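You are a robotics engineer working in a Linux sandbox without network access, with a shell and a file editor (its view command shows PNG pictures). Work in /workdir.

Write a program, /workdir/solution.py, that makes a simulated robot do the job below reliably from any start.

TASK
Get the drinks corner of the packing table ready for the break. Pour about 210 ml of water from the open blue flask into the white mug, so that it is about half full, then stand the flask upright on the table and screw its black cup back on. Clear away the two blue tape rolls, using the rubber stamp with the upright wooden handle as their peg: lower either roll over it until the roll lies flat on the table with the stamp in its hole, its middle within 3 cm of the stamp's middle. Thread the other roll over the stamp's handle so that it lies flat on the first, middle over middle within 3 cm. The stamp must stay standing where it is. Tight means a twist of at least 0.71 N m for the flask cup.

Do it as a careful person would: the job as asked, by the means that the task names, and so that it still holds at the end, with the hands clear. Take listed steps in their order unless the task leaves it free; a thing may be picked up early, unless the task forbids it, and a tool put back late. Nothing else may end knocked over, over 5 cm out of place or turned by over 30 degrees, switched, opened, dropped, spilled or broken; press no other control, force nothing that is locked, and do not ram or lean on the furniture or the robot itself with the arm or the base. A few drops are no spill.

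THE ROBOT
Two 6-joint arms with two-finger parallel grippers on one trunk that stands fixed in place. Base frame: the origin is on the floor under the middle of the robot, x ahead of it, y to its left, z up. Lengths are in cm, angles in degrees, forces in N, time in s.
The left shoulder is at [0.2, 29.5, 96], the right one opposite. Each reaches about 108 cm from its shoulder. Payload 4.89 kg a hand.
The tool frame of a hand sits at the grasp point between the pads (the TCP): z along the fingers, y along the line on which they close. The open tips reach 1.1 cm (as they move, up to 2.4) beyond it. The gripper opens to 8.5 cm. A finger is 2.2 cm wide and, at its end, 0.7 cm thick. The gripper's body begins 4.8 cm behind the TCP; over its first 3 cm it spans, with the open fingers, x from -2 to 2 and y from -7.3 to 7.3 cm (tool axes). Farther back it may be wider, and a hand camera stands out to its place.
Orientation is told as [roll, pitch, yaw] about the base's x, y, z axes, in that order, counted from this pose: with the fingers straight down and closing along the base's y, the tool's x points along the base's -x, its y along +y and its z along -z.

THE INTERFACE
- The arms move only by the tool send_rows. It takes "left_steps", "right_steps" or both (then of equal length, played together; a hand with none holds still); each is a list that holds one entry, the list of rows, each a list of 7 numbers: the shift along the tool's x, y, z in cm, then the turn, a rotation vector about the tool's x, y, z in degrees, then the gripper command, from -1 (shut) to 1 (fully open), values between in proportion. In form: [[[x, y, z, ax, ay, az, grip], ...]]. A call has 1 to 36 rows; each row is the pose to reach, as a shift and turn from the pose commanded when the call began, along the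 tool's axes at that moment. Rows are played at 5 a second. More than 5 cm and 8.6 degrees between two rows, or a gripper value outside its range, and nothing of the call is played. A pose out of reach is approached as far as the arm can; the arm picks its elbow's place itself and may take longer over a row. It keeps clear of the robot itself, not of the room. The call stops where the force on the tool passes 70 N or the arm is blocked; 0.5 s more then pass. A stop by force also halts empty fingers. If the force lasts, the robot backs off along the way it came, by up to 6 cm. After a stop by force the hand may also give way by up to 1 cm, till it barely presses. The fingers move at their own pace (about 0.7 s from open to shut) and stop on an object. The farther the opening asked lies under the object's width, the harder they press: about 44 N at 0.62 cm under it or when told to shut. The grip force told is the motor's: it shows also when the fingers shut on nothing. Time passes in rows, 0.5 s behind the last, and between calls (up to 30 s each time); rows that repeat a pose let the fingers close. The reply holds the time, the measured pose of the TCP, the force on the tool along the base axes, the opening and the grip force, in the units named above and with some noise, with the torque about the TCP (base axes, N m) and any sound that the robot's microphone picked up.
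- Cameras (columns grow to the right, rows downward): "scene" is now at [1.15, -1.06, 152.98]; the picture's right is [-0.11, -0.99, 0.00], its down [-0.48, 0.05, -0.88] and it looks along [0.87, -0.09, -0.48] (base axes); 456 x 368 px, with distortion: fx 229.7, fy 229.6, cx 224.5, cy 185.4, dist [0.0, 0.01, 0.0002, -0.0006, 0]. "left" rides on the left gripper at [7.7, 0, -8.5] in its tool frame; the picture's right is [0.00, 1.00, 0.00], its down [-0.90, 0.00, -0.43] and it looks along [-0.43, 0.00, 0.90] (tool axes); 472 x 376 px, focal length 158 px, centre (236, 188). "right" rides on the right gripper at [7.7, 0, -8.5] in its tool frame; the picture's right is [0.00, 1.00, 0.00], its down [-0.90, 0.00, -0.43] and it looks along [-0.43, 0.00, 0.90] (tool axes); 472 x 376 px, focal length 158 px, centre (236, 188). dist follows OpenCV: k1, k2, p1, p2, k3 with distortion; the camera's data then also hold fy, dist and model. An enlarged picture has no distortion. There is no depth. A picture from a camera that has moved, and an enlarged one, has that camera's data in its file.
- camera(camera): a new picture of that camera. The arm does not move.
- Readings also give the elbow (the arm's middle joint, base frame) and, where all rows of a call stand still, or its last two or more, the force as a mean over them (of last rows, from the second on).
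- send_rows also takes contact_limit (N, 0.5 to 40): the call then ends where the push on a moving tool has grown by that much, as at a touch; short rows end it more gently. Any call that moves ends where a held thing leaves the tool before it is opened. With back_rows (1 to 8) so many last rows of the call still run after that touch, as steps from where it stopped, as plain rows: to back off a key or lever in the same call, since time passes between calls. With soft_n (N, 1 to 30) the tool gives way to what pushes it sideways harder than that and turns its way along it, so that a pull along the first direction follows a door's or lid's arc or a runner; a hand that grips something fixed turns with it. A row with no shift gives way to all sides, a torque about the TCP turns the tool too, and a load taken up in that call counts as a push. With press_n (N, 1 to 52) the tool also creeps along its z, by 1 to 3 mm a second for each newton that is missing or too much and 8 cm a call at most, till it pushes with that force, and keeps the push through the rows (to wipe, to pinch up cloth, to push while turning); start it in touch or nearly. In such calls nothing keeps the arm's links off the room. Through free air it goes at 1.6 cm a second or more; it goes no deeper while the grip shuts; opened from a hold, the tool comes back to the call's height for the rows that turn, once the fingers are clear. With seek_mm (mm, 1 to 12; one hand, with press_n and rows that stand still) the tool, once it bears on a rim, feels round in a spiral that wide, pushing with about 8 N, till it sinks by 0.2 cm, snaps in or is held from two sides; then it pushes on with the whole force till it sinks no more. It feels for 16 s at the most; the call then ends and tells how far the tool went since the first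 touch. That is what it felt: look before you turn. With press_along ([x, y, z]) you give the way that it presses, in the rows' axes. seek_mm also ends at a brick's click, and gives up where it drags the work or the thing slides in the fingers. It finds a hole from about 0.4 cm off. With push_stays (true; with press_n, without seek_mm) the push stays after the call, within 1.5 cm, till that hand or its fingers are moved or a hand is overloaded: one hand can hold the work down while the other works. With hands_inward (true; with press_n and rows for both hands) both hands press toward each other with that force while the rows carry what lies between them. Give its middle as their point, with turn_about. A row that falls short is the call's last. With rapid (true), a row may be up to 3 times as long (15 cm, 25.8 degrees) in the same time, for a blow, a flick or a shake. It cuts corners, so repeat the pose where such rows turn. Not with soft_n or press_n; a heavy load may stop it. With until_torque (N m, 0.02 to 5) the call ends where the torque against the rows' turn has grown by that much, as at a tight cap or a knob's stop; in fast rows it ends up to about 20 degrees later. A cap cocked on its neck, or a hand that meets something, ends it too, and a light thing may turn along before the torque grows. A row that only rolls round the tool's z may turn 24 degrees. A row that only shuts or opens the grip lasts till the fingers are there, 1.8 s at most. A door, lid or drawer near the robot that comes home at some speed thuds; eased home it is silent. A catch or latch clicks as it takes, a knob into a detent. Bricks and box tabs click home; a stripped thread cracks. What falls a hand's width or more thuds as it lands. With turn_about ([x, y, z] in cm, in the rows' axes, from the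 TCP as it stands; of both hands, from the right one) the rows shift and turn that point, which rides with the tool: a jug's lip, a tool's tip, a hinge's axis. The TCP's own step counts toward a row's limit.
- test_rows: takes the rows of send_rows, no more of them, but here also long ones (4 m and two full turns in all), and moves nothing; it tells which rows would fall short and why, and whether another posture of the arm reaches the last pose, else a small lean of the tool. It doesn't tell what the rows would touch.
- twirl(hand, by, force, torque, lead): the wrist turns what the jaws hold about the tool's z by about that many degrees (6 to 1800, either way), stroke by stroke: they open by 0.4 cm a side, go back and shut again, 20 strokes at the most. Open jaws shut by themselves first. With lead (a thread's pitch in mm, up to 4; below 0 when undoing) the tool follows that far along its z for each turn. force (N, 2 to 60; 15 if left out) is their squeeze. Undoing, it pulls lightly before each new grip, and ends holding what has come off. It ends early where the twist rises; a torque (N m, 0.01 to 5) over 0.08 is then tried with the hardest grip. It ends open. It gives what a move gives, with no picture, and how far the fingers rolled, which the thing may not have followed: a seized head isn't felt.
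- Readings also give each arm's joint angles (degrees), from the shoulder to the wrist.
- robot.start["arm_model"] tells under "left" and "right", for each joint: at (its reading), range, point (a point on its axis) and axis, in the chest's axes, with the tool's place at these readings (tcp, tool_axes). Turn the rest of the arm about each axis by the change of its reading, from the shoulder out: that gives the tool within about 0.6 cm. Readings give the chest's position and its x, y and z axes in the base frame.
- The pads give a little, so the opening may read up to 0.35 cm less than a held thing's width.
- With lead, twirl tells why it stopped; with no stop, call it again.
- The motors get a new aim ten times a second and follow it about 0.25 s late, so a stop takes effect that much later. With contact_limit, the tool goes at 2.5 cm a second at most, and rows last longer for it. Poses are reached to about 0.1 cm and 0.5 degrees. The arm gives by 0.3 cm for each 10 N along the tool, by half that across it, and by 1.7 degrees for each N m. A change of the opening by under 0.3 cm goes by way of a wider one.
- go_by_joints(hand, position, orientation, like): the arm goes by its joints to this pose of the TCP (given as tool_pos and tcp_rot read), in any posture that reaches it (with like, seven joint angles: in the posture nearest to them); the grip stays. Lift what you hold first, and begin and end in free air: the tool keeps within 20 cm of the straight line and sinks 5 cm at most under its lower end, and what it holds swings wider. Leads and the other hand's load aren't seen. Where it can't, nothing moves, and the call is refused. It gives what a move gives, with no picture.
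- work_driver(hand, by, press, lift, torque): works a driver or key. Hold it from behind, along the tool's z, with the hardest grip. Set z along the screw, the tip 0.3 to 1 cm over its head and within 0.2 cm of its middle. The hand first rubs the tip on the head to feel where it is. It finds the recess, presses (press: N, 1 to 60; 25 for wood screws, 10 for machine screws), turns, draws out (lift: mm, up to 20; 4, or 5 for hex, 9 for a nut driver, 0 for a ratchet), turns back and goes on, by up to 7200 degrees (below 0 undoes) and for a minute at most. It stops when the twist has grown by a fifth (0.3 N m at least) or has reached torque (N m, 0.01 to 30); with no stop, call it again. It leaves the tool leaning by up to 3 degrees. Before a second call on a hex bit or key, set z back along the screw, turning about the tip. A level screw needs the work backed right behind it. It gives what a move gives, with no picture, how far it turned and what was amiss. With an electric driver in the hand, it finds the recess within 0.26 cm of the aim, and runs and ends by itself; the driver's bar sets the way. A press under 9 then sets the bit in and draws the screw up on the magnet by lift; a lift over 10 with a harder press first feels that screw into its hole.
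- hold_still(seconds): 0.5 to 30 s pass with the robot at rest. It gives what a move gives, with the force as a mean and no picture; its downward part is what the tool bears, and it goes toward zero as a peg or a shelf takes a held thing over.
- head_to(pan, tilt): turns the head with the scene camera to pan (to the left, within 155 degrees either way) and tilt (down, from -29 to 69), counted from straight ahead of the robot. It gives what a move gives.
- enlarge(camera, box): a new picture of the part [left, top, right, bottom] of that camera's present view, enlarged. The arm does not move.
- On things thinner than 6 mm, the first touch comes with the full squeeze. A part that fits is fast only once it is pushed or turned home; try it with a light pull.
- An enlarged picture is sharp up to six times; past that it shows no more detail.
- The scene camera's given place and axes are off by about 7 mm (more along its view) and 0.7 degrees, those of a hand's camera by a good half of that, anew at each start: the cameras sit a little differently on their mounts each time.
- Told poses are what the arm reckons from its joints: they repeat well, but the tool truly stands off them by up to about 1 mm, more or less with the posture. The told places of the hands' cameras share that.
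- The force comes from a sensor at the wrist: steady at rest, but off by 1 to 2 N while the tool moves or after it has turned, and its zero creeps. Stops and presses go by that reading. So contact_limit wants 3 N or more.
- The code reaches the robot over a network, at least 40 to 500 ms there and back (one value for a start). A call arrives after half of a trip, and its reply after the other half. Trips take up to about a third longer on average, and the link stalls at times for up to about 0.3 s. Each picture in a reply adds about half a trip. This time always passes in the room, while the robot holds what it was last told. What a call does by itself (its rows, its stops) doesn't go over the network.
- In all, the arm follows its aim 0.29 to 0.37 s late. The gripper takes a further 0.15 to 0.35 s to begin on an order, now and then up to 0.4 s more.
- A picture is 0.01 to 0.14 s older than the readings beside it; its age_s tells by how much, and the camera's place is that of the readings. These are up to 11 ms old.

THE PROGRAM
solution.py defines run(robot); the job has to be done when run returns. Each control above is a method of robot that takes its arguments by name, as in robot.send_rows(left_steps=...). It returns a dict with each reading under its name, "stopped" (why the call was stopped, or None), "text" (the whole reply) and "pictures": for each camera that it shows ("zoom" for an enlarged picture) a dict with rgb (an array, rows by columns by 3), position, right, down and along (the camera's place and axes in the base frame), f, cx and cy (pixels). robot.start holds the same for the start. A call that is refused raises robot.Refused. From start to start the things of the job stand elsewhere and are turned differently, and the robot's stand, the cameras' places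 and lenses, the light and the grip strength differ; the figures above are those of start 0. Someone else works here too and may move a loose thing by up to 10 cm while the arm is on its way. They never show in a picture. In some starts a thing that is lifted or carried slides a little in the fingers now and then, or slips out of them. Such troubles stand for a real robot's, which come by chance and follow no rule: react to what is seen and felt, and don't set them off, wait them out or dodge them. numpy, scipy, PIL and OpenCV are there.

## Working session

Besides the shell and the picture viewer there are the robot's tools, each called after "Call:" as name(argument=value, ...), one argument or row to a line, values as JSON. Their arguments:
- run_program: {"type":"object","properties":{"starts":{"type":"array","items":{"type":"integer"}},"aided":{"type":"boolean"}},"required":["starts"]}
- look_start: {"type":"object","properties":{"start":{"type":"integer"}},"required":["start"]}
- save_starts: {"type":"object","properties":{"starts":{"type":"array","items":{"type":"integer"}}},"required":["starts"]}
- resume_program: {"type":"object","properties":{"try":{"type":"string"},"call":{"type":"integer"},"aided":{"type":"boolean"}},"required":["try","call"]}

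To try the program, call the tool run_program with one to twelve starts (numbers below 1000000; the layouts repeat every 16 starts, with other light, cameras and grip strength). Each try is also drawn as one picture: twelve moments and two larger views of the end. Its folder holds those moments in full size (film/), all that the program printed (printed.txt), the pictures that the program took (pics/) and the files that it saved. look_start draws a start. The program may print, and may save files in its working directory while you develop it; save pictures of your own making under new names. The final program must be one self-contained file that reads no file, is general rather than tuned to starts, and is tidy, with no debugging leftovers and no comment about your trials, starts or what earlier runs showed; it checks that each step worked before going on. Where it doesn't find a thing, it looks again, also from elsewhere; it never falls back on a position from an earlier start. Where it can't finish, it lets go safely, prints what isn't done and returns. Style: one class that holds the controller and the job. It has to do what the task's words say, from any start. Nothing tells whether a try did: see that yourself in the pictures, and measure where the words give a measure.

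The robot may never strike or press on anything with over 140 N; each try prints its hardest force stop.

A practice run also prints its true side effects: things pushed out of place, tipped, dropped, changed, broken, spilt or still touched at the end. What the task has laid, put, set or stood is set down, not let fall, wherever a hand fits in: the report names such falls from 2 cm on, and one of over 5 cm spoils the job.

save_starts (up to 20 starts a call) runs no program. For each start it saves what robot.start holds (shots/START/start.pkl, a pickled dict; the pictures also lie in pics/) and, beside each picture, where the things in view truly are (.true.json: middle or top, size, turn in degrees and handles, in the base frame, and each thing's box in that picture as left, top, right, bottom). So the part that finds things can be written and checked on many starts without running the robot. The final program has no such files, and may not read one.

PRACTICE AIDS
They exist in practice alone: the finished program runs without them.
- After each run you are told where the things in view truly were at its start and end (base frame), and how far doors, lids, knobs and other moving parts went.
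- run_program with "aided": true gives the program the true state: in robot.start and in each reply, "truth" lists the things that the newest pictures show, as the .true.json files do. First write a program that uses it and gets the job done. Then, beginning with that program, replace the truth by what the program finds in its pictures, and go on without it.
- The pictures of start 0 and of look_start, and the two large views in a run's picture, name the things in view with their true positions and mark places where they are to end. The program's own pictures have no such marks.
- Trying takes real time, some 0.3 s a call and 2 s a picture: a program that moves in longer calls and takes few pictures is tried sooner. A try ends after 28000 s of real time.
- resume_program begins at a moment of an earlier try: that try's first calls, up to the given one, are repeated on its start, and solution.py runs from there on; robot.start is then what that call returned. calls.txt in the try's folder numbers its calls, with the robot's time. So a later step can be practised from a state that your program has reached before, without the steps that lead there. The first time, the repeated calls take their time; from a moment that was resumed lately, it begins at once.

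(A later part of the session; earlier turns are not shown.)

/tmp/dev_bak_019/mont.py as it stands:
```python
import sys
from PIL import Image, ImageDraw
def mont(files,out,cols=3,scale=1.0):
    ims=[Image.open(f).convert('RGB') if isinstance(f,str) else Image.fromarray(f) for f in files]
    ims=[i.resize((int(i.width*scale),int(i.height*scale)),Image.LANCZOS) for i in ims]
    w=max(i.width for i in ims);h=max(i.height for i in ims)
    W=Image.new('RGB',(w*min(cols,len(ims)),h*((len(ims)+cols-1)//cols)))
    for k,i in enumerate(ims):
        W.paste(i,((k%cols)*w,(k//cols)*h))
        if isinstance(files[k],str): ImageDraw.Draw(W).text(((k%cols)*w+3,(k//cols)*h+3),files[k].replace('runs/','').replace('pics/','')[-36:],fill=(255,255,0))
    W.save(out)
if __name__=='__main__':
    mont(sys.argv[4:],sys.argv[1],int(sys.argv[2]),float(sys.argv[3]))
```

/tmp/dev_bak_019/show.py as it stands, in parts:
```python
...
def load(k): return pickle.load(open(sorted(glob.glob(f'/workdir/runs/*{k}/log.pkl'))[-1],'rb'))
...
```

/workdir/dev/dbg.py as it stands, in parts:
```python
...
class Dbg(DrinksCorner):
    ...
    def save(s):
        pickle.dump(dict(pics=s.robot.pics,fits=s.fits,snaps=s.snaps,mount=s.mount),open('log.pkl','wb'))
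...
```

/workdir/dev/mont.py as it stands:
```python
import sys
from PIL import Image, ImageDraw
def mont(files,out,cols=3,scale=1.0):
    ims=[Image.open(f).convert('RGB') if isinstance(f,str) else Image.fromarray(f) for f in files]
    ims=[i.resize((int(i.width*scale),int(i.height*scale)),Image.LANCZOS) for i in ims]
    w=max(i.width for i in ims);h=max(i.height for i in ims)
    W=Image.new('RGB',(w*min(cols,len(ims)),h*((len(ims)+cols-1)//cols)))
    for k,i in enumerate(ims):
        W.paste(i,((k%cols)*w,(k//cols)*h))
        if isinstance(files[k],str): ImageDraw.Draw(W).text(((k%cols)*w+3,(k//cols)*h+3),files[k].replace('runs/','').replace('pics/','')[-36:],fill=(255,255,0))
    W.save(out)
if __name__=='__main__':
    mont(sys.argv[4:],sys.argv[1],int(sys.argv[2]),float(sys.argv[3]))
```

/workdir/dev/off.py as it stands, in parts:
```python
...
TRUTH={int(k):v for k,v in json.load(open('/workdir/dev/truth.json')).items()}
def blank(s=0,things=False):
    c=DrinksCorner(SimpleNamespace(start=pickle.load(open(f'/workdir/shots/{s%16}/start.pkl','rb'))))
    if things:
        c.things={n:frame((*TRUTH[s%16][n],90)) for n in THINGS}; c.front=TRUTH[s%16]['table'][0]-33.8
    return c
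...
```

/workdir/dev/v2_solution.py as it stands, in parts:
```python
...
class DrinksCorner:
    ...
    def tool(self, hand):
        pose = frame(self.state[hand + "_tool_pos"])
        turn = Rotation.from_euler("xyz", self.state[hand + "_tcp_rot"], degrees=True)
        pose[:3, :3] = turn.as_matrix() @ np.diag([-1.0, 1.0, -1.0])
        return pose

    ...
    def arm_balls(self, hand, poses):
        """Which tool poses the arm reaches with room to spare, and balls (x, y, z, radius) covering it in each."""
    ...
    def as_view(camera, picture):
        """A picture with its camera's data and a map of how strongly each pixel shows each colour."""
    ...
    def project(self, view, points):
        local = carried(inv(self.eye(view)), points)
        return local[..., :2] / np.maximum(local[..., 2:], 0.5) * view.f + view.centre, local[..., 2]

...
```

```bash
cd /workdir; cat dev/p3.py dev/p4.py
```

```text
    # ---------------------------------------------------------------- pictures and outlines

    @staticmethod
    def as_view(camera, picture):
        """A picture with its camera's data and a map of how strongly each pixel shows each colour."""
        told = frame(picture["position"])
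        told[:3, :3] = np.c_[picture["right"], picture["down"], picture["along"]]
        rgb = cv2.GaussianBlur(picture["rgb"].astype(np.float32), (0, 0), 0.9)
        blue = 2 * (rgb[..., 2] - rgb[..., 0]) / (rgb.sum(2) + 30)
        maps = {"blue": np.maximum(blue, 0), "wood": np.maximum(-blue, 0), "black": -0.6 * np.log(rgb.max(2) + 10),
                "navy": -np.log(rgb[..., 0] + rgb[..., 1] + 20)}
        return SimpleNamespace(camera=camera, told=told, f=picture["f"], rgb=rgb, maps=maps, tiles=None,
                               size=np.array(rgb.shape[1::-1]), centre=np.array([picture["cx"], picture["cy"]]) - 0.5)

    def picture(self, camera):
        return self.as_view(camera, self.robot.camera(camera=camera)["pictures"][camera])

    def close_up(self, view, point, radius):
        """A new, enlarged picture of the ball round a point; None where that is out of view."""
        pixel, depth = self.project(view, point)
        if depth < 3 or not self.within(view, pixel):
            return None
        slant = norm(point - self.eye(view)[:3, 3]) / depth
        half = view.size * np.clip(radius * slant * view.f / depth / view.size[1], 1 / 12, 1 / 2)
        middle = np.clip(pixel, half, view.size - half)
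        box = np.round(np.r_[middle - half, middle + half]).astype(int).tolist()
        return self.as_view(view.camera, self.robot.enlarge(camera=view.camera, box=box)["pictures"]["zoom"])

    def eye(self, view):
        return view.told @ self.mount[view.camera]

    def project(self, view, points):
        local = carried(inv(self.eye(view)), points)
        return local[..., :2] / np.maximum(local[..., 2:], 0.5) * view.f + view.centre, local[..., 2]

    @staticmethod
    def within(view, pixels):
        return ((pixels > 2) & (pixels < view.size - 3)).all(-1)

    @staticmethod
    def sample(image, pixels):
        return ndimage.map_coordinates(image, [pixels[..., 1], pixels[..., 0]], order=1, mode="nearest")

    def outline(self, view, kind, pose):
        """Points of a thing (in its own frame) along its outline, their outward normals in the picture and sorts."""
        eye = carried(inv(pose), self.eye(view)[:3, 3])
        edge_on = kind == "roll" and abs(eye[2] - ROLL_HEIGHT) < 0.2 * norm(eye)
        parts = []
        for cloud, sort in LOOKS[kind][1][:1 if edge_on else None]:
            pixels, depth = self.project(view, carried(pose, cloud))
            hull = cv2.convexHull(pixels.astype(np.float32), returnPoints=False)[:, 0]
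            hull = np.r_[hull, hull[0]]
            parts.append((cloud[hull], pixels[hull].astype(np.float32), np.maximum(depth[hull], 0.5), sort))
        spacing = sum(cv2.arcLength(part[1], False) for part in parts) / 140
        found = []
        for cloud, pixels, depth, sort in parts:
            sides = np.diff(pixels, axis=0)
            lengths = norm(sides, axis=1) + 1e-6
            run = np.r_[0, np.cumsum(lengths)]
            at = np.interp(np.arange(0, run[-1] - 1e-3, spacing + 1e-3), run, np.arange(len(run)))
            index, share = at.astype(int), (at % 1)[:, None]
            near, far = (1 - share) / depth[index, None], share / depth[index + 1, None]
            points = (near * cloud[index] + far * cloud[index + 1]) / (near + far)
            normals = sides[index, ::-1] * (1, -1) / lengths[index, None]
            covers = [part[1] for part in parts if part[1] is not pixels and part[3] == sort == SOLID]
            bare = [all(cv2.pointPolygonTest(cover, pixel.tolist(), True) < -2 for cover in covers)
                    for pixel in pixels[index] + share * sides[index]]
            found.append(np.c_[points, normals, np.full(len(points), sort)][np.array(bare, bool)])
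        found = np.vstack(found)
        if edge_on:  # The top face shines at a grazing angle, so that its rim cannot be told.
            found = found[found[:, 2] < ROLL_HEIGHT - 0.01]
        if kind == "flask" and "cup" in self.settled:
            found = found[found[:, 2] < CUP_SEAT - 1]
        if kind == "stamp" and self.rolls_round(pose) == set(ROLLS):
            found = found[found[:, 2] > 2 * ROLL_HEIGHT]
        return found[:, :3], found[:, 3:5], found[:, 5]

    def contrast(self, view, kind, pixels, across, sorts):
        """How well the picture shows the thing's edge at the pixels, probing one step across to either side."""
        image = view.maps[LOOKS[kind][0]]
        inner, outer = self.sample(image, pixels - across), self.sample(image, pixels + across)
        if np.all(sorts == LINE):
            return 1.5 * (self.sample(image, pixels) - np.maximum(inner, outer))
        return (inner - outer) * sorts

    def edges(self, view, kind, pose, reach):
        """The edges within reach of the outline: its points, and the planes through the camera they should lie in."""
        points, normals, sorts = self.outline(view, kind, pose)
        pixels, depth = self.project(view, carried(pose, points))
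        shown = self.within(view, pixels) & (depth > 2)
        per_cm = normals * (view.f / np.maximum(depth, 2))[:, None]
        span = np.maximum(reach, 3 / norm(per_cm, axis=1))
        offsets = np.linspace(-1, 1, 61)
        trial = pixels[:, None] + offsets[:, None] * (per_cm * span[:, None])[:, None]
        across = 1.5 * normals + (0.3 if kind == "mug" else reach / 30) * per_cm
        strength = self.contrast(view, kind, trial, across[:, None], sorts[:, None])
        strength = ndimage.gaussian_filter1d(strength, 2.5 / reach if kind == "mug" else 1, axis=1)
        best = strength.argmax(1)
        good = shown & (strength.max(1) > 0.13) & (abs(offsets[best]) < 1)
        hits = (trial[np.arange(len(best)), best] - view.centre) / view.f
        planes = np.c_[normals, -(normals * hits).sum(1)]
        planes /= norm(planes, axis=1, keepdims=True)
        return points[good], planes[good], max(shown.sum(), 0.5 * len(points), 1)

    @staticmethod
    def robust_step(slopes, misses, spread, scale, so_far=0.0):
        """The change that best removes the misses, heedless of outliers and within the spread allowed."""
        stiffness = (0.1 / np.asarray(spread)) ** 2
        change = np.zeros(slopes.shape[1])
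        for width in (3 * scale, 2 * scale, scale, scale, scale):
            weighted = slopes.T / (1 + ((misses + slopes @ change) / width) ** 2) ** 2
            change = -np.linalg.solve(weighted @ slopes + np.diag(stiffness), weighted @ misses + stiffness * so_far)
        return change

    def fit(self, view, kind, guess, spread, reach=1.2):
        """Fits a thing's outline to a picture. The support is the share of the outline that the picture bears out."""
        change = np.zeros(6)
        pose = guess
        for span in (reach, 0.7 * reach, 0.5, 0.3, 0.2):
            points, planes, expected = self.edges(view, kind, pose, span)
            local = inv(self.eye(view)) @ pose
            normals = planes @ local[:3, :3]
            slopes = np.c_[normals, np.radians(np.cross(points, normals)) * (1, 1, kind == "stamp")]
            misses = (planes * carried(local, points)).sum(1)
            step = self.robust_step(slopes, misses, spread, span / 2.5, change)
            change += step
            pose = pose @ frame(step[:3], step[3:])
        close = abs(misses + slopes @ step) < max(0.1, norm(local[:3, 3]) / view.f)
        return SimpleNamespace(pose=pose, support=close.sum() / expected, view=view,
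                               points=points[close], planes=planes[close])

    def search(self, view, kind, guesses, spread):
        """Fits of a kind of thing to its likeliest places within 5 cm of the guesses, the best first."""
        step = 0.35 if kind == "mug" else 0.7
        shifts = np.array(list(product(np.arange(-4.9, 5, step), np.arange(-4.9, 5, step), [0])))
        peaks = []
        for guess in guesses:
            pixel, depth = self.project(view, carried(guess, UP * SIZE[kind][1] / 2))
            if depth < 4 or (abs(pixel - view.size / 2) > view.size / 2 + 5 * view.f / depth).any():
                continue
            points, normals, sorts = (column[::3] for column in self.outline(view, kind, guess))
            pixels, _ = self.project(view, carried(guess, points) + shifts[:, None])
            strength = self.contrast(view, kind, pixels, normals * 0.55 * view.f / depth, sorts)
            score = (np.clip(strength, -0.2, 0.5) * self.within(view, pixels)).mean(1)
            peaks.append((score.max(), frame(shifts[score.argmax()]) @ guess))
        peaks = sorted(peaks, key=lambda peak: -peak[0])[:6]
        fits = [self.fit(view, kind, pose @ frame(turn=UP * yaw), spread, 0.9) for score, pose in peaks
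                if score > 0.08 for yaw in ((0, 60, 120) if kind == "stamp" else (0,))]
        return sorted(fits, key=lambda found: -found.support)

    # ---------------------------------------------------------------- finding the things

    def tiles(self, wide):
        """Pictures that together show the table in fair detail."""
        if wide.tiles is None:
            middles = [np.array([74.0, y, self.table + 8]) for y in (-33, 0, 33)]
            wide.tiles = [view for view in (self.close_up(wide, middle, 24) for middle in middles) if view]
            wide.tiles += [wide] * (wide.camera in HANDS)
        return wide.tiles

    def is_own_place(self, name, pose):
        """False where the pose is that of the other roll."""
        return all(apart(pose, self.things[other]) > 2.2 for other in self.things
                   if other != name and kind_of(other) == kind_of(name))

    def confirm(self, name, wide, guess, spread=STANDING, least=0.55):
        """A close look for a thing near a guess; returns the fit, or None."""
        kind = kind_of(name)
        radius, height = SIZE[kind]
        view = self.close_up(wide, carried(guess, UP * height / 2), max(radius, height / 2) + 2.5)
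        for found in self.search(view, kind, [guess], spread) if view else []:
            if found.support >= least and self.is_own_place(name, found.pose):
                return found
        return None

    def discover(self, name, wide, spread=STANDING):
        """Searches the whole table for a thing; returns the fit, or None."""
        places = product(np.arange(AREA_X[0] + 5, AREA_X[1], 9), np.arange(AREA_Y[0] + 5, AREA_Y[1], 9))
        guesses = [frame((x, y, self.table)) for x, y in places]
        fits = [found for view in self.tiles(wide) for found in self.search(view, kind_of(name), guesses, spread)]
        tried = [self.things[other] for other in self.things if other != name and kind_of(other) == kind_of(name)]
        for found in sorted(fits, key=lambda found: -found.support):
            if found.support > 0.4 and len(tried) < 4 and all(apart(found.pose, pose) > 6 for pose in tried):
                tried.append(found.pose)
                found = self.confirm(name, wide, self.upright(found.pose), spread, least=0.66)
                if found:
                    return found
        return None

    def upright(self, pose):
        """The same place and turn, standing on the table."""
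        return frame((*pose[:2, 3], self.table), UP * bearing(pose[:, 0]))

    def rolls_round(self, stamp):
        """The rolls that have a stamp of this pose in their hole."""
        return {name for name in ROLLS if name in self.things and apart(self.upright(self.things[name]), stamp) < 3}

    def hidden_share(self, name, wide):
        """How much of a thing the arms and the other things hide from a camera."""
        pose = self.things[name]
        points = carried(pose, self.outline(wide, kind_of(name), pose)[0][::4])
        lines = self.sight_lines(self.eye(wide)[:3, 3], points)
        gap = self.gap_to_things(lines, ignore=[name])
        for hand in HANDS:
            gap = np.minimum(gap, self.gap_to_balls(lines, self.other_arm(hand)))
        return (gap.min(1) < 0).mean()

    def loose(self):
        """The things that are neither held nor in their final place."""
        busy = self.settled | {load.name for load in self.held.values()}
        return [name for name in THINGS if name not in busy]

    def missing(self):
        return [name for name in self.loose() if name in self.unseen]

    def note(self, name, pose):
        self.things[name] = pose
        self.unseen.discard(name)

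    def is_seated(self, name, camera):
        """Whether a camera sees the thing lying level in the seat that it was bound for."""
        found = self.confirm(name, self.picture(camera), self.seats[name], leeway_of(name), least=0.45)
        return bool(found) and apart(found.pose, self.seats[name]) < 1.8 and lean_of(found.pose) < 5

    def settle(self, name):
        """Books a thing as being in its seat; the cup counts as part of the flask from then on."""
        self.settled.add(name)
        self.things[name] = self.seats[name]
        if name == "cup":
            del self.things[name]

    def review(self):
        """The head looks whether any loose thing has been moved. The last place of a lost one is still kept clear."""
        wide = self.picture("scene")
        for name in self.loose():
            found = name in self.things and self.confirm(name, wide, self.things[name]) or self.discover(name, wide)
            if found and (name in self.unseen or apart(found.pose, self.things[name]) > MOVED):
                self.note(name, found.pose)
            elif not found and name in self.things and self.hidden_share(name, wide) < 0.1:
                self.unseen.add(name)

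    def lookouts(self, hand):
        """Takes a hand to three places over the table, turned differently in each, and yields its pictures."""
        outward = bearing(np.array([72.0, 0.0, 0.0]) - self.base[hand])
        side = np.sign(self.base[hand][1])
        for swing, reach, lowest, tilt, roll in ((20, 68, 22, 15, 75), (0, 62, 34, 20, 0), (-16, 68, 22, 15, -75)):
            above = self.base[hand] * (1, 1, 0) + reach * heading(outward + side * swing) + self.table * UP
            for height in range(lowest if "flask" in self.things else 34, 40, 4):
                pose = hand_pose(above + height * UP, outward + side * swing, tilt, side * roll)
                if self.clearance(hand, [pose], others=self.other_arm(hand))[0] > 4:
                    self.travel(hand, pose)
                    self.rest()
                    yield self.picture(hand)
                    break

    def find(self, *names):
        """Makes sure of where the things are, with the hands' cameras for those that the head does not see."""
        for name in self.missing():
            if name in self.seats and self.is_seated(name, "scene"):
                self.settle(name)
        self.review()
        for hand in HANDS:
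            for wide in self.lookouts(hand) if self.missing() else []:
                for name in self.missing():
                    found = self.discover(name, wide)
                    if found:
                        self.note(name, found.pose)
                if not self.missing():
                    break
            self.park(hand)
        for name in names:
            if name in self.missing():
                raise RuntimeError(f"the {kind_of(name)} is nowhere to be seen standing on the table")

    def survey(self):
        """Finds the things with all cameras, learns from that how the cameras sit, and maps the table."""
        self.state = self.robot.head_to(pan=0, tilt=38)
        self.rest()
        sightings = []

        def note_all(wide):
            for name in THINGS:
                found = (self.confirm(name, wide, self.things[name], UNCALIBRATED, least=0.66)
                         if name in self.things else self.discover(name, wide, UNCALIBRATED))
                if found:
                    self.note(name, self.upright(found.pose))
                    sightings.append((name, found))

        overview = self.picture("scene")
        note_all(overview)
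        self.find_front(overview)
        for hand in HANDS:
            for wide in self.lookouts(hand):
                note_all(wide)
            self.park(hand)
        self.calibrate(sightings)
        self.find()
        overview = self.picture("scene")
        self.find_front(overview)
        self.map_clutter(overview)

    def calibrate(self, sightings):
        """Adjusts the cameras' mounts, the things' places and the table's height until all sightings agree."""
        cameras = list(self.mount)
        if any(sum(found.view.camera == camera for _, found in sightings) < 3 for camera in cameras):
            raise RuntimeError("too few things were seen to calibrate the cameras")
        spread = np.r_[np.full(6 * len(cameras), 0.15), np.full(2 * len(THINGS), 9.0), 0.05]
        change = np.zeros(len(spread))
        for scale in (1.5, 0.6, 0.3, 0.2):
            all_slopes, all_misses = [], []
            for name, found in sightings:
                eye = self.eye(found.view)
                pose = frame(self.things[name][:3, 3], UP * bearing(found.pose[:, 0]))
                local = carried(inv(eye) @ pose, found.points)
                normals = found.planes @ eye[:3, :3].T
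                mount, place = 6 * cameras.index(found.view.camera), 6 * len(cameras) + 2 * THINGS.index(name)
                slopes = np.zeros((len(local), len(spread)))
                slopes[:, mount:mount + 6] = -np.c_[found.planes, np.radians(np.cross(local, found.planes))]
                slopes[:, [place, place + 1, -1]] = normals
                all_slopes.append(slopes)
                all_misses.append((found.planes * local).sum(1))
            step = self.robust_step(np.vstack(all_slopes), np.concatenate(all_misses), spread, scale, change)
            change += step
            self.table += step[-1]
            for camera, (shift, turn) in zip(cameras, step[:6 * len(cameras)].reshape(-1, 2, 3)):
                self.mount[camera] = self.mount[camera] @ frame(shift, turn)
            for name, shift in zip(THINGS, step[6 * len(cameras):-1].reshape(-1, 2)):
                if name in self.things:
                    self.things[name] = self.upright(frame((*shift, 0)) @ self.things[name])

    def table_colours(self, overview, xs, ys):
        """A grid of points on the table's plane and the colours that the head sees there."""
        points = np.stack(np.broadcast_arrays(xs[:, None], ys, self.table), axis=-1)
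        colours = np.zeros(points.shape)
        for view in self.tiles(overview):
            pixels, _ = self.project(view, points)
            shown = self.within(view, pixels)
            colours[shown] = np.stack([self.sample(view.rgb[..., k], pixels[shown]) for k in range(3)], axis=-1)
        return points, colours

    def find_front(self, overview):
        """Finds the table's front edge, the last long and sharp one before the things, and its right end."""
        xs = np.arange(AREA_X[0] - 2, min([pose[0, 3] for pose in self.things.values()] + [72.0]), 0.25)
        ys = np.arange(AREA_Y[0], 30.0)
        brightness = np.log(self.table_colours(overview, xs, ys)[1].sum(2) + 30)
        jumps = ndimage.maximum_filter1d(abs(brightness[4:] - brightness[:-4]), 3, axis=0)
        typical = np.median(jumps[:, ys > -30], axis=1)
        row = np.flatnonzero(typical >= min(0.12, typical.max()))[-1]
        along = ndimage.median_filter(jumps[max(row - 8, 0):row + 3].max(0), 3)
        self.front = xs[row]
        self.right_end = ys[(along < 0.08) & (ys < 0)].max(initial=ys[0])

    def map_clutter(self, overview):
        """Maps the distance to whatever colourful stands on the table and is none of the job's things."""
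        points, colours = self.table_colours(overview, np.arange(*AREA_X), np.arange(*AREA_Y))
        colourful = np.ptp(colours, axis=2) > 0.53 * (colours.max(2) + 15)
        lines = self.sight_lines(self.eye(overview)[:3, 3], points[colourful])
        colourful[colourful] = self.gap_to_things(lines).min(1) > 1.5
        patches, _ = ndimage.label(ndimage.binary_closing(colourful, np.ones((3, 3))))
        large = patches[ndimage.binary_erosion(patches > 0, np.ones((7, 7)))]
        if large.size:
            self.clutter = ndimage.distance_transform_edt(~np.isin(patches, large)) - 0.5

    def water_in_mug(self, view, mug):
        """The millilitres that the tinted water's edge on the mug's far wall stands for; None if there is no edge."""
        eye = carried(inv(mug), self.eye(view)[:3, 3])
        heights = np.arange(MUG_FLOOR + 0.2, 7.2, 0.04)
        wall = np.array([heading(bearing(-eye) + angle) for angle in range(-80, 81, 2)]) * MUG_BORE
        points = wall[:, None] + heights[:, None] * UP
        at_rim = points + (eye - points) * ((7.9 - heights) / (eye[2] - heights))[:, None]
        pixels, _ = self.project(view, carried(mug, points))
        red, green, blue = (np.log(self.sample(view.rgb[..., k], pixels) + 10) for k in range(3))
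        shown = (norm(at_rim[..., :2], axis=2) < MUG_BORE - 0.15) & self.within(view, pixels)
        shown &= ~ndimage.binary_dilation(blue - green > 0.3, np.ones((3, 9)))
        tint = ndimage.uniform_filter(green - red - 0.5 * (blue - green) - 0.15 * green, (3, 5))
        jumps = np.clip(tint[:, :-6] - tint[:, 6:], -0.1, 0.1)
        usable = ndimage.minimum_filter1d(shown, 11, axis=1)[:, 3:-3]
        strength = (jumps * usable).sum(0) / np.maximum(usable.sum(0), 20)
        if strength.max() < 0.022:
            return None
        peak = np.maximum(strength - 0.8 * strength.max(), 0) * (abs(np.arange(len(strength)) - strength.argmax()) < 6)
        return np.pi * MUG_BORE ** 2 * (np.average(heights[3:-3], weights=peak) - MUG_FLOOR)
```

```bash
cd /workdir; cat dev/p7.py; cat dev/mc.py; cat dev/off.py
```

```text
    # ---------------------------------------------------------------- the cup

    def close_flask(self):
        """One hand holds the flask while the other puts the cup on and screws it tight."""
        self.find("flask", "cup")
        plan = self.with_room(self.closing_plan)
        turner, holder, foot = plan.turner, plan.holder, self.things["flask"][:3, 3]
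        self.seats["cup"] = frame(foot + CUP_SEAT * UP)
        if "cup" not in self.settled:
            self.take(turner, "cup", self.top_stages(plan.pick), OPEN)
        self.travel(turner, frame(CUP_HOVER * UP) @ plan.turn)
        self.reach_for(holder, "flask", self.side_stages(plan.hold), OPEN)
        self.things["flask"] = self.upright(self.tool(holder))
        correction = frame(self.things["flask"][:3, 3] - foot)
        self.seats["cup"] = correction @ self.seats["cup"]
        if turner in self.held:
            self.seat_cup(turner)
        self.way_out[turner] = CUP_HOVER * UP
        self.set_grip(turner, OPEN)
        if self.move(turner, correction @ plan.turn, contact_limit=6):
            raise RuntimeError("the hand touched something on its way to the cup")
        self.screw_down(turner, holder)
        self.set_grip(turner, OPEN)
        self.withdraw(turner)
        self.check_seated("cup", turner)

    def seat_cup(self, hand):
        """Lowers the cup over the flask's neck, feeling for it if need be."""
        self.check_load(hand)
        seat = self.seats["cup"] @ frame(turn=UP * bearing((self.tool(hand) @ self.held[hand].pose)[:, 0]))
        self.move(hand, self.holding_at(hand, seat, 6.5))
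        if self.lower_onto(hand, seat) > 1.2:
            self.play(hand, [self.tool(hand)] * 4, press_n=8, seek_mm=7)
        if apart(self.tool(hand), self.holding_at(hand, seat)) > 1.5:
            self.move(hand, frame(6 * UP) @ self.tool(hand))
            self.held[hand].sure = False
            raise RuntimeError("the cup caught on the flask's neck")
        del self.held[hand]
        self.settle("cup")

    def screw_down(self, turner, holder):
        """Turns the cup stroke by stroke until it is snug, then tightens it."""
        grip = self.tool(turner)
        for _ in range(7):
            self.set_grip(turner, OPEN)
            self.play(turner, self.line(self.tool(turner), grip @ frame(turn=-54 * UP)))
            untwisted = self.state[holder + "_torque"][2]
            if self.set_grip(turner, 0) < GRIP_WIDTH["cup"] - 0.9:
                self.settled.discard("cup")
                self.unseen.add("cup")
                raise RuntimeError("the cup is not on the flask")
            stroke = [self.tool(turner) @ frame(UP * angle * CUP_LEAD / 360, UP * angle) for angle in range(3, 109, 3)]
            if self.play(turner, stroke, until_torque=0.4) and self.tighten(turner, holder, untwisted):
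                return
        raise RuntimeError("the cup does not come tight")

    def tighten(self, turner, holder, untwisted):
        """Turns on in small steps; True if the twist that the holding hand feels comes safely above tight."""
        twists = [0.0, 0.0]
        while len(twists) < 28 and min(twists[-2:]) < 1.35 * TIGHT_NM and twists[-1] < 1.6 * TIGHT_NM:
            self.play(turner, [self.tool(turner) @ frame(turn=1.4 * UP)] * 3)
            twists.append(untwisted - self.state[holder + "_torque"][2])
        self.twist = max(twists)
        return self.twist > 1.15 * TIGHT_NM

    # ---------------------------------------------------------------- the rolls

    def stack_rolls(self, count):
        """Lays rolls round the stamp until this many lie there."""
        self.find("stamp", *ROLLS)
        self.settled -= set(ROLLS) - self.rolls_round(self.things["stamp"])
        for level in range(len(self.settled.intersection(ROLLS)), count):
            self.lay_roll(level)

    def lay_roll(self, level):
        """Lowers a roll over the stamp, onto the table (level 0) or onto the first roll (level 1)."""
        plan = self.with_room(partial(self.roll_plan, level))
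        name, hand, stamp, hover = plan.name, plan.hand, self.things["stamp"], ROLL_HOVER - ROLL_HEIGHT * level
        self.seats[name] = plan.seat
        self.take(hand, name, self.top_stages(plan.grip), ROLL_OPENING)
        self.travel(hand, self.holding_at(hand, plan.seat, hover))
        self.check_load(hand, 0)
        self.check_place("stamp", hand, "scene")
        self.seats[name] = seat = frame(self.things["stamp"][:3, 3] - stamp[:3, 3]) @ plan.seat
        self.move(hand, self.holding_at(hand, seat, hover - 2.5))
        self.check_load(hand, 0)
        if self.lower_onto(hand, seat) > 0.8:
            self.move(hand, self.holding_at(hand, seat, hover))
            raise RuntimeError("the roll caught on the stamp")
        self.release(hand, ROLL_RELEASE)
        self.check_place("stamp", hand, "scene")
        self.check_seated(name, hand)
        self.settle(name)

    # ---------------------------------------------------------------- the job

    def succeeds(self, what, *actions):
        try:
            for action in actions:
                action()
        except (RuntimeError, self.robot.Refused) as trouble:
            print(f"While trying to {what}: {trouble}.")
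            return False
        return True

    def give_up(self):
        """Frees the hands, in the orderly way if that can be done."""
        if not any(self.succeeds("clear the hands", self.rest, self.clear_hands) for _ in range(2)):
            letting_go = [partial(self.let_go, hand) for hand in self.held]
            self.succeeds("let go", *letting_go, self.clear_hands)

    def do_job(self):
        steps = [("look over the table", self.survey),
                 ("pour the water", self.pour),
                 ("stand the flask on the table", partial(self.find, "flask")),
                 ("screw the cup on", self.close_flask),
                 ("lay the first roll round the stamp", partial(self.stack_rolls, 1)),
                 ("lay the second roll on the first", partial(self.stack_rolls, 2))]
        for index, (what, step) in enumerate(steps):
            if not any(self.succeeds(what, self.rest, self.clear_hands, step) for _ in range(ATTEMPTS)):
                self.give_up()
                print("Not done: " + "; ".join(what for what, _ in steps[index:]) + ".")
                return
        print(f"Done: about {self.water:.0f} ml are in the mug, the cup is on the flask with {self.twist:.2f} N m, "
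              "and both rolls lie round the stamp.")


def run(robot):
    DrinksCorner(robot).do_job()
# offline Monte-Carlo: planner feasibility and routes after things are displaced
from off import *
import collections
rng=np.random.default_rng(int(sys.argv[1])); what=sys.argv[2]; N=int(sys.argv[3]); verbose=len(sys.argv)>4
def corners(c,h,rows):
    P=np.array([(r@c.held[h].pose)[:3,3] for r in [c.tool(h)]+rows]); d=np.diff(P,axis=0); d/=norm(d,axis=1,keepdims=True)+1e-9
    k=[0]+[i+1 for i in range(len(d)-1) if d[i]@d[i+1]<.97]+[len(P)-1]; return ' '.join(str((P[i]-(0,0,90)).round().astype(int).tolist()) for i in k)
def go(c,h,g,tag):
    t=time.time(); r=c.route(h,c.tool(h),g,c.held.get(h)) or c.route(h,c.tool(h),g,c.held.get(h),1.0)
    if r is None: pickle.dump((c.__dict__|dict(picture=0,robot=0),h,g),open(f'/tmp/noroute{s}.pkl','wb')); raise RuntimeError('no route '+tag+str(c.clearance(h,[c.tool(h),g],others=c.other_arm(h)))+h)
    if verbose and h in c.held: print('   ',tag,corners(c,h,r),round(time.time()-t,1))
    put(c,h,g)
def hold(c,h,name,grip,rise,w):
    pose=inv(grip)@frame(c.things[name][:3,3],UP*bearing(-grip[:,0])); c.held[h]=SimpleNamespace(name=name,pose=pose,origin=grip@pose); c.state[h+'_opening']=w; put(c,h,frame(rise*UP)@grip)
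def displace(c,name,ty,far=10):
    for _ in range(200):
        p=frame(rng.uniform(3,far)*heading(rng.uniform(0,360)))@c.things[name]; r=SIZE[kind_of(name)][0] if name!='mug' else 5
        b=np.array([[*p[:2,3],90,r]])
        if min(norm(p[:2,3]-q[:2,3])-r-(SIZE[kind_of(n)][0] if n!='mug' else 5) for n,q in c.things.items() if n!=name)>1 and c.front+r+1<p[0,3]<c.front+42 and ty-94.5+r+1<p[1,3]<ty-4.5-r:
            c.things[name]=p; return
bad=collections.Counter()
def shift(c):
    bad['shifted']+=1
    h=max(HANDS[::-1],key=lambda h:min(c.flask_grip(h,c.things['flask'][:3,3])[0],.2)); room,g=c.flask_grip(h,c.things['flask'][:3,3])
    if room<LEAST_ROOM: raise RuntimeError('shift grip')
    go(c,h,c.drawn_back(g,10),'to flask2'); hold(c,h,'flask',g,4,7.4)
    g=c.flask_spot(h)
    go(c,h,c.holding_at(h,g,3),'to spot2'); put(c,h,c.drawn_back(c.holding_at(h,g),10)); c.held={}; c.things['flask']=g; c.state[h+'_opening']=8.5
    go(c,h,c.home(h),'park')
for s in range(16):
  for it in range(N):
    c=blank(s,True); f=c.front; c.unseen=set()
    for h in HANDS: put(c,h,c.home(h))
    c.picture=lambda cam: SimpleNamespace(camera='scene',told=frame((1.5,0,152.5)))
    X,Y=np.meshgrid(np.arange(*AREA_X),np.arange(*AREA_Y),indexing='ij'); ty=TRUTH[s]['table'][1]; c.right_end=ty-94.5
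    c.clutter=ndimage.distance_transform_edt(~((X>f+3)&(X<f+33)&(Y>ty-3.5)))-.5
    if verbose: print(s)
    try:
        if what in('flask','mug'): displace(c,what,ty)
        room,g=c.flask_grip('right',c.things['flask'][:3,3])
        if room<LEAST_ROOM: raise RuntimeError('flask grip')
        go(c,'right',c.drawn_back(g,10),'to flask'); hold(c,'right','flask',g,4,7.4)
        w=c.pouring_way(); go(c,'right',c.pouring_pose(w,0),'to mug')
        g=c.flask_spot('right'); go(c,'right',c.holding_at('right',g,3),'to spot'); put(c,'right',c.drawn_back(c.holding_at('right',g),10)); c.held={}; c.things['flask']=frame(.4*heading(rng.uniform(0,360)))@g; c.state['right_opening']=8.5
        go(c,'right',c.home('right'),'park')
        if what=='cup': displace(c,'cup',ty,30)
        if what=='flask2': displace(c,'flask',ty)
        P=c.closing_plan()
        if not P: shift(c); P=c.closing_plan()
        go(c,P.turner,frame(9*UP)@P.pick,'to cup'); hold(c,P.turner,'cup',P.pick,5,7.3); go(c,P.turner,frame(8*UP)@P.turn,'cup over')
        go(c,P.holder,c.drawn_back(P.hold,10),'holder'); c.held={}; c.seats['cup']=0; c.settle('cup'); c.state[P.turner+'_opening']=8.5
        for h in (P.holder,P.turner): go(c,h,c.home(h),'park2')
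        for level in (0,1):
            p=c.roll_plan(level)
            if what=='roll' and p: displace(c,p.name,ty); p=c.roll_plan(level)
            if not p: shift(c); p=c.roll_plan(level)
            if not p: raise RuntimeError(f'roll room {level}')
            c.state[p.hand+'_opening']=4.2; go(c,p.hand,frame(9*UP)@p.grip,'to roll'); hold(c,p.hand,p.name,p.grip,5,2.0)
            go(c,p.hand,c.holding_at(p.hand,p.seat,ROLL_HOVER-2.5*level),'roll over'); c.held={}; c.settled.add(p.name); c.things[p.name]=p.seat
            put(c,p.hand,frame(11*UP)@p.lay); go(c,p.hand,c.home(p.hand),'park3')
    except RuntimeError as e:
        bad[str(e)]+=1; print(s,e,{n:p[:2,3].round().astype(int).tolist() for n,p in c.things.items()})
print(what,dict(bad),'of',16*N)
import sys,pickle,glob,json,time; sys.path.insert(0,'/workdir/dev')
from core import *
from mont import mont
TRUTH={int(k):v for k,v in json.load(open('/workdir/dev/truth.json')).items()}
def blank(s=0,things=False):
    c=DrinksCorner(SimpleNamespace(start=pickle.load(open(f'/workdir/shots/{s%16}/start.pkl','rb'))))
    if things:
        c.things={n:frame((*TRUTH[s%16][n],90)) for n in THINGS}; c.front=TRUTH[s%16]['table'][0]-33.8
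    return c
def put(c,h,pose):
    c.state[h+'_tool_pos']=pose[:3,3]; c.state[h+'_tcp_rot']=Rotation.from_matrix(pose[:3,:3]@np.diag([-1.,1,-1])).as_euler('xyz',degrees=True)
np.set_printoptions(precision=2,suppress=True,linewidth=200)
```

```bash
cd /workdir; ls runs | tail -40; cat dev/truth.json | head -c 3000; cat solution.py | head -40
```

```text
021_start57
021_start58
022_start59
022_start60
022_start61
022_start62
022_start63
022_start64
022_start65
022_start66
022_start67
022_start68
022_start69
022_start70
023_start1003
023_start2012
023_start3021
023_start4030
023_start5039
023_start60002
023_start700003
023_start71
023_start72
023_start73
023_start74
023_start85
024_start123456
024_start160000
024_start234567
024_start320001
024_start345678
024_start456789
024_start480004
024_start567890
024_start640006
024_start678901
024_start800005
024_start912345
025_start800005
026_start456789
{"0": {"flask": [65.2, 5.0], "mug": [82.11, -27.34], "table": [87.8, 48.0], "cup": [63.0, 15.0], "stamp": [66.2, 29.3], "roll 1": [77.8, 31.8], "roll 2": [91.2, -5.9]}, "1": {"flask": [61.0, -14.9], "mug": [78.86, -31.84], "table": [87.8, 43.0], "cup": [63.0, 10.0], "stamp": [71.0, 8.4], "roll 1": [87.8, 16.3], "roll 2": [89.3, -7.4]}, "2": {"flask": [79.2, -18.8], "mug": [83.82, -35.26], "table": [92.8, 38.0], "cup": [68.0, 5.0], "stamp": [67.9, 24.3], "roll 1": [89.3, 6.3], "roll 2": [95.5, -13.2]}, "3": {"flask": [57.8, -9.0], "mug": [64.08, -41.02], "table": [87.8, 38.0], "cup": [63.0, 5.0], "stamp": [76.6, 17.2], "roll 1": [89.1, 24.3], "roll 2": [85.9, -15.6]}, "4": {"flask": [68.5, -10.0], "mug": [65.71, -23.95], "table": [92.8, 43.0], "cup": [68.0, 10.0], "stamp": [75.3, 19.3], "roll 1": [87.9, 12.2], "roll 2": [93.2, -5.5]}, "5": {"flask": [67.9, 0.3], "mug": [60.03, -28.67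], "table": [87.8, 48.0], "cup": [63.0, 15.0], "stamp": [60.8, 36.1], "roll 1": [84.5, 15.7], "roll 2": [83.5, -0.3]}, "6": {"flask": [75.2, 23.6], "mug": [83.59, -43.04], "table": [87.8, 43.0], "cup": [63.0, 10.0], "stamp": [86.4, 18.1], "roll 1": [77.2, 7.6], "roll 2": [84.1, -10.4]}, "7": {"flask": [62.3, -10.4], "mug": [71.48, -36.72], "table": [87.8, 38.0], "cup": [63.0, 5.0], "stamp": [88.6, 19.1], "roll 1": [83.0, 8.7], "roll 2": [77.8, -14.8]}, "8": {"flask": [74.2, -14.5], "mug": [70.25, -41.31], "table": [92.8, 38.0], "cup": [68.0, 5.0], "stamp": [88.7, 0.4], "roll 1": [91.0, 18.8], "roll 2": [89.1, -14.8]}, "9": {"flask": [78.9, 7.3], "mug": [57.74, -39.16], "table": [87.8, 43.0], "cup": [63.0, 10.0], "stamp": [76.6, 16.2], "roll 1": [85.2, 28.4], "roll 2": [90.1, -7.0]}, "10": {"flask": [73.3, -6.3], "mug": [71.02, -21.85], "table": [87.8, 38.0], "cup": [63.0, 5.0], "stamp": [76.9, 17.2], "roll 1": [93.1, 0.3], "roll 2": [94.5, -15.7]}, "11": {"flask": [75.9, -5.2], "mug": [71.8, -20.92], "table": [87.8, 38.0], "cup": [63.0, 5.0], "stamp": [70.7, 26.8], "roll 1": [85.1, 13.5], "roll 2": [84.2, -29.0]}, "12": {"flask": [65.0, -6.3], "mug": [79.52, -30.89], "table": [87.8, 43.0], "cup": [63.0, 10.0], "stamp": [78.9, 31.4], "roll 1": [89.3, 27.5], "roll 2": [96.7, -11.1]}, "13": {"flask": [58.5, 21.1], "mug": [67.79, -26.19], "table": [87.8, 43.0], "cup": [63.0, 10.0], "stamp": [87.7, 22.5], "roll 1": [82.1, 11.0], "roll 2": [90.1, -10.8]}, "14": {"flask": [67.7, -2.4], "mug": [61.8, -29.91], "table": [87.8, 43.0], "cup": [63.0, 10.0], "stamp": [81.7, 33.1], "roll 1": [84.5, 11.4], "roll 2": [82.6, -7.2]}, "15": {"flask": [67.3, -7.9], "mug": [85.59, -25.29], "table": [87.8, 43.0], "cup": [63.0, 10.0], "stamp": [64.8, 25.7], "roll 1": [86.2, 27.0], "roll 2": [87.0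, -6.5]}}import sys,pickle; sys.path.insert(0,'/workdir/dev')
from core import *
def run(robot):
    st=robot.hold_still(seconds=.5); print(st['text'])
    robot.start.update(st); robot.start.setdefault('arm_model',pickle.load(open('/workdir/shots/0/start.pkl','rb'))['arm_model'])
    c=DrinksCorner(robot); t=c.tool('right')
    for name,g in dict(back=c.drawn_back(t,3),fwd=c.drawn_back(t,-3),up=frame(4*UP)@t,yawL=frame(t[:3,3])@frame(turn=8*UP)@frame(-t[:3,3])@t,home=c.home('right')).items():
        steps=inv(t)@np.array(c.line(t,g)); r=robot.test_rows(right_steps=[[np.r_[s[:3,3],turn_of(s),1].tolist() for s in steps]]); print(name,r['text'][:400],[k for k in r if k!='text'])
    robot.camera(camera='scene')
```

View /workdir/runs/026_start456789/film.png

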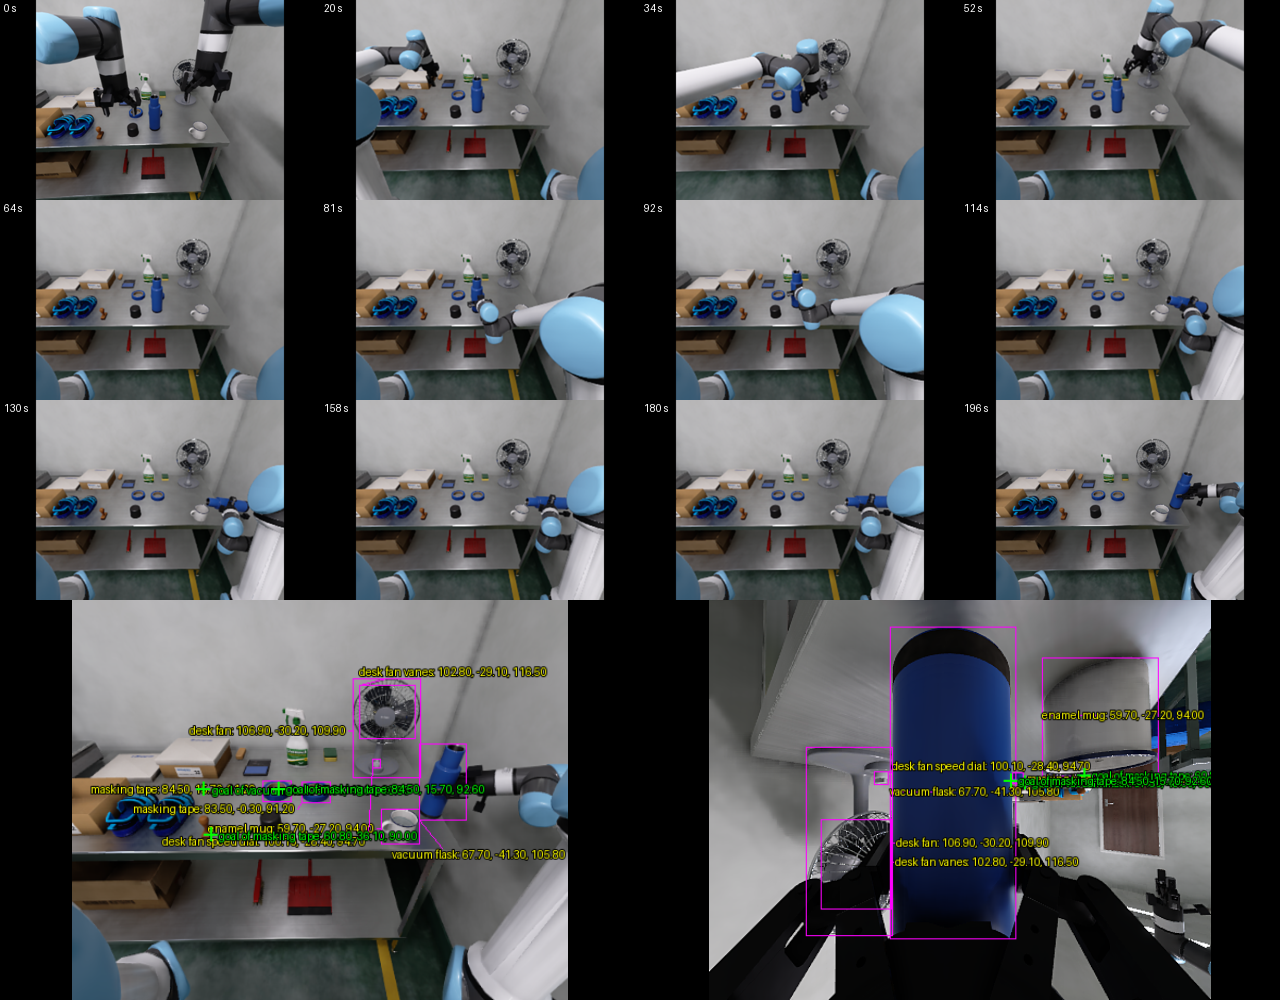

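```bash
cd /workdir/dev; cat > t9.py <<'E'
from off import *
c=blank(5,True)
c.state['right_tool_pos']=[67.7,-41.3,104.7]; c.state['right_tcp_rot']=[-0.3,-63.6,54.1]
r,b=c.arm_balls('right',c.tool('right')[None]); print(r); print(b[0]); print((b[0,:,1]-b[0,:,3]).min())
c.state['right_tool_pos']=[70.2,-16.9,101.55]; c.state['right_tcp_rot']=[0.4,-62,-43.2]
r,b=c.arm_balls('right',c.tool('right')[None]); print(r); print(b[0])
print(c.state['arm_model']['right'])
for s in range(16):
    st=pickle.load(open(f'/workdir/shots/{s}/start.pkl','rb')); print(s,st['chest position'],TRUTH[s]['table'])
E
python3 t9.py; ls ../runs/024_start456789; ls ../shots/5 ../shots/5/pics; cat ../shots/5/pics/*scene*.true.json | head -c 3000
```

```text
[ True]
[[ 50.75 -56.   115.07   4.4 ]
 [ 45.38 -52.38 114.55   5.4 ]
 [ 16.73 -40.78 137.69   6.5 ]
 [ 20.65 -34.98 137.69   7.5 ]
 [ 44.   -57.1  114.67   4.8 ]
 [ 41.38 -60.99 114.67   4.8 ]
 [ 38.76 -64.88 114.67   4.8 ]
 [ 35.45 -61.84 117.89   4.85]
 [ 31.68 -59.3  121.19   5.11]
 [ 27.91 -56.75 124.49   5.37]
 [ 24.13 -54.21 127.79   5.63]
 [ 20.36 -51.67 131.09   5.88]
 [ 16.59 -49.13 134.39   6.14]
 [ 12.82 -46.59 137.69   6.4 ]]
-69.67784274723932
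[ True]
[[ 50.78  -4.29 110.17   4.4 ]
 [ 45.93  -6.75 106.61   5.4 ]
 [ 22.79 -25.65 132.14   6.5 ]
 [ 19.63 -19.41 132.14   7.5 ]
 [ 49.17 -10.36 107.43   4.8 ]
 [ 51.29 -14.55 107.43   4.8 ]
 [ 53.41 -18.73 107.43   4.8 ]
 [ 49.3  -20.06 110.89   4.85]
 [ 45.41 -22.03 114.43   5.11]
 [ 41.52 -24.   117.97   5.37]
 [ 37.63 -25.98 121.51   5.63]
 [ 33.74 -27.95 125.06   5.88]
 [ 29.85 -29.92 128.6    6.14]
 [ 25.96 -31.89 132.14   6.4 ]]
{'at': [27.17, -7.03, 0.0, 78.54, 71.54, 89.99, 27.18], 'range': [[-170.0, 170.0], [-95.0, 112.0], [0.0, 0.0], [2.0, 164.0], [-66.0, 273.0], [-170.0, 170.0], [-175.0, 175.0]], 'point': [[6.0, -42.0, 0.0], [-0.3, -29.72, 0.0], [-0.3, -29.72, 0.0], [1.05, -43.75, 42.18], [34.13, -26.77, 54.61], [28.33, -15.48, 54.61], [37.23, -10.91, 44.62]], 'axis': [[0.0, 0.0, 1.0], [-0.4567, 0.8896, 0.0], [0.0, 0.0, 0.0], [-0.4567, 0.8896, 0.0], [0.4567, -0.8896, 0.0], [-0.8896, -0.4567, -0.0005], [0.0004, 0.0004, -1.0]], 'slides': [False, False, False, False, False, False, False], 'tcp': [37.23, -10.9, 30.41], 'tool_axes': [[-1.0, 0.0002, -0.0004], [0.0002, 1.0, 0.0004], [0.0004, 0.0004, -1.0]]}
0 [-0.0, -0.01, 96.0] [87.8, 48.0]
1 [0.02, -0.01, 95.99] [87.8, 43.0]
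2 [-0.0, 0.02, 96.01] [92.8, 38.0]
3 [-0.0, 0.01, 95.99] [87.8, 38.0]
4 [0.02, 0.0, 96.01] [92.8, 43.0]
5 [0.02, 0.0, 95.99] [87.8, 48.0]
6 [0.0, 0.02, 95.99] [87.8, 43.0]
7 [0.01, 0.01, 96.0] [87.8, 38.0]
8 [-0.02, 0.0, 96.01] [92.8, 38.0]
9 [0.0, -0.01, 95.99] [87.8, 43.0]
10 [-0.0, 0.0, 96.01] [87.8, 38.0]
11 [0.0, 0.01, 96.0] [87.8, 38.0]
12 [-0.01, 0.01, 95.99] [87.8, 43.0]
13 [-0.01, -0.01, 95.98] [87.8, 43.0]
14 [0.01, -0.01, 95.99] [87.8, 43.0]
15 [-0.0, -0.0, 96.0] [87.8, 43.0]
calls.txt
film
film.png
pics
printed.txt
solution.py
../shots/5:
pics
start.pkl

../shots/5/pics:
000_left.json
000_left.png
000_left.true.json
000_right.json
000_right.png
000_right.true.json
000_scene.json
000_scene.png
000_scene.true.json
{"time_s": 0.0, "things": [{"name": "vacuum flask", "centre": [67.9, 0.3, 102.6], "size": [7.6, 7.6, 25.3], "yaw": -177.0, "tilt": 0, "foot_top_z": [90.0, 115.3], "box": [204, 167, 222, 222]}, {"name": "enamel mug", "centre": [59.7, -27.1, 94.0], "size": [11.8, 8.6, 8.0], "yaw": 102.0, "tilt": 0, "foot_top_z": [90.0, 98.0], "handles": [[58.5, -21.6, 95.1]], "box": [265, 205, 293, 232]}, {"name": "packing table top", "top": [87.8, 48.0, 90.0], "size": [189.0, 67.6], "yaw": -90.0}, {"name": "masking tape", "centre": [84.5, 15.7, 91.2], "size": [11.2, 11.2, 2.5], "yaw": 14.0, "tilt": 0, "foot_top_z": [90.0, 92.5], "box": [174, 188, 196, 204]}, {"name": "masking tape", "centre": [83.5, -0.3, 91.2], "size": [11.2, 11.2, 2.5], "yaw": 176.0, "tilt": 0, "foot_top_z": [90.0, 92.5], "box": [204, 189, 225, 201]}]}
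```

```bash
cd /workdir/dev; cat > t10.py <<'E'
from off import *
from PIL import Image
ims=[]
for s in (5,9,3,8):
    c=blank(s); v=c.as_view('scene',c.state['pictures']['scene']); im=cv2.resize(c.state['pictures']['scene']['rgb'],None,fx=1.5,fy=1.5).copy()
    re=TRUTH[s]['table'][1]-94.5; bx=TRUTH[s]['table'][0]+33.8
    for dy,col in ((-20,(0,255,0)),(-25,(255,0,0)),(-30,(0,0,255))):
        P=np.array([(x,re+dy,0) for x in np.arange(40,130,6)]); p,_=c.project(v,P)
        for q in p: cv2.circle(im,tuple((q*1.5).astype(int)),1,col,-1)
    ims.append(im)
Image.fromarray(np.vstack([np.hstack(ims[:2]),np.hstack(ims[2:])])).save('/tmp/m.png')
E
python3 t10.py; ls ../runs/024_start456789/pics | head -20
```

```text
000_left.json
000_left.png
000_right.json
000_right.png
000_scene.json
000_scene.png
007_scene.json
007_scene.png
008_zoom.json
008_zoom.png
009_zoom.json
009_zoom.png
010_zoom.json
010_zoom.png
011_zoom.json
011_zoom.png
012_zoom.json
012_zoom.png
013_zoom.json
013_zoom.png
```

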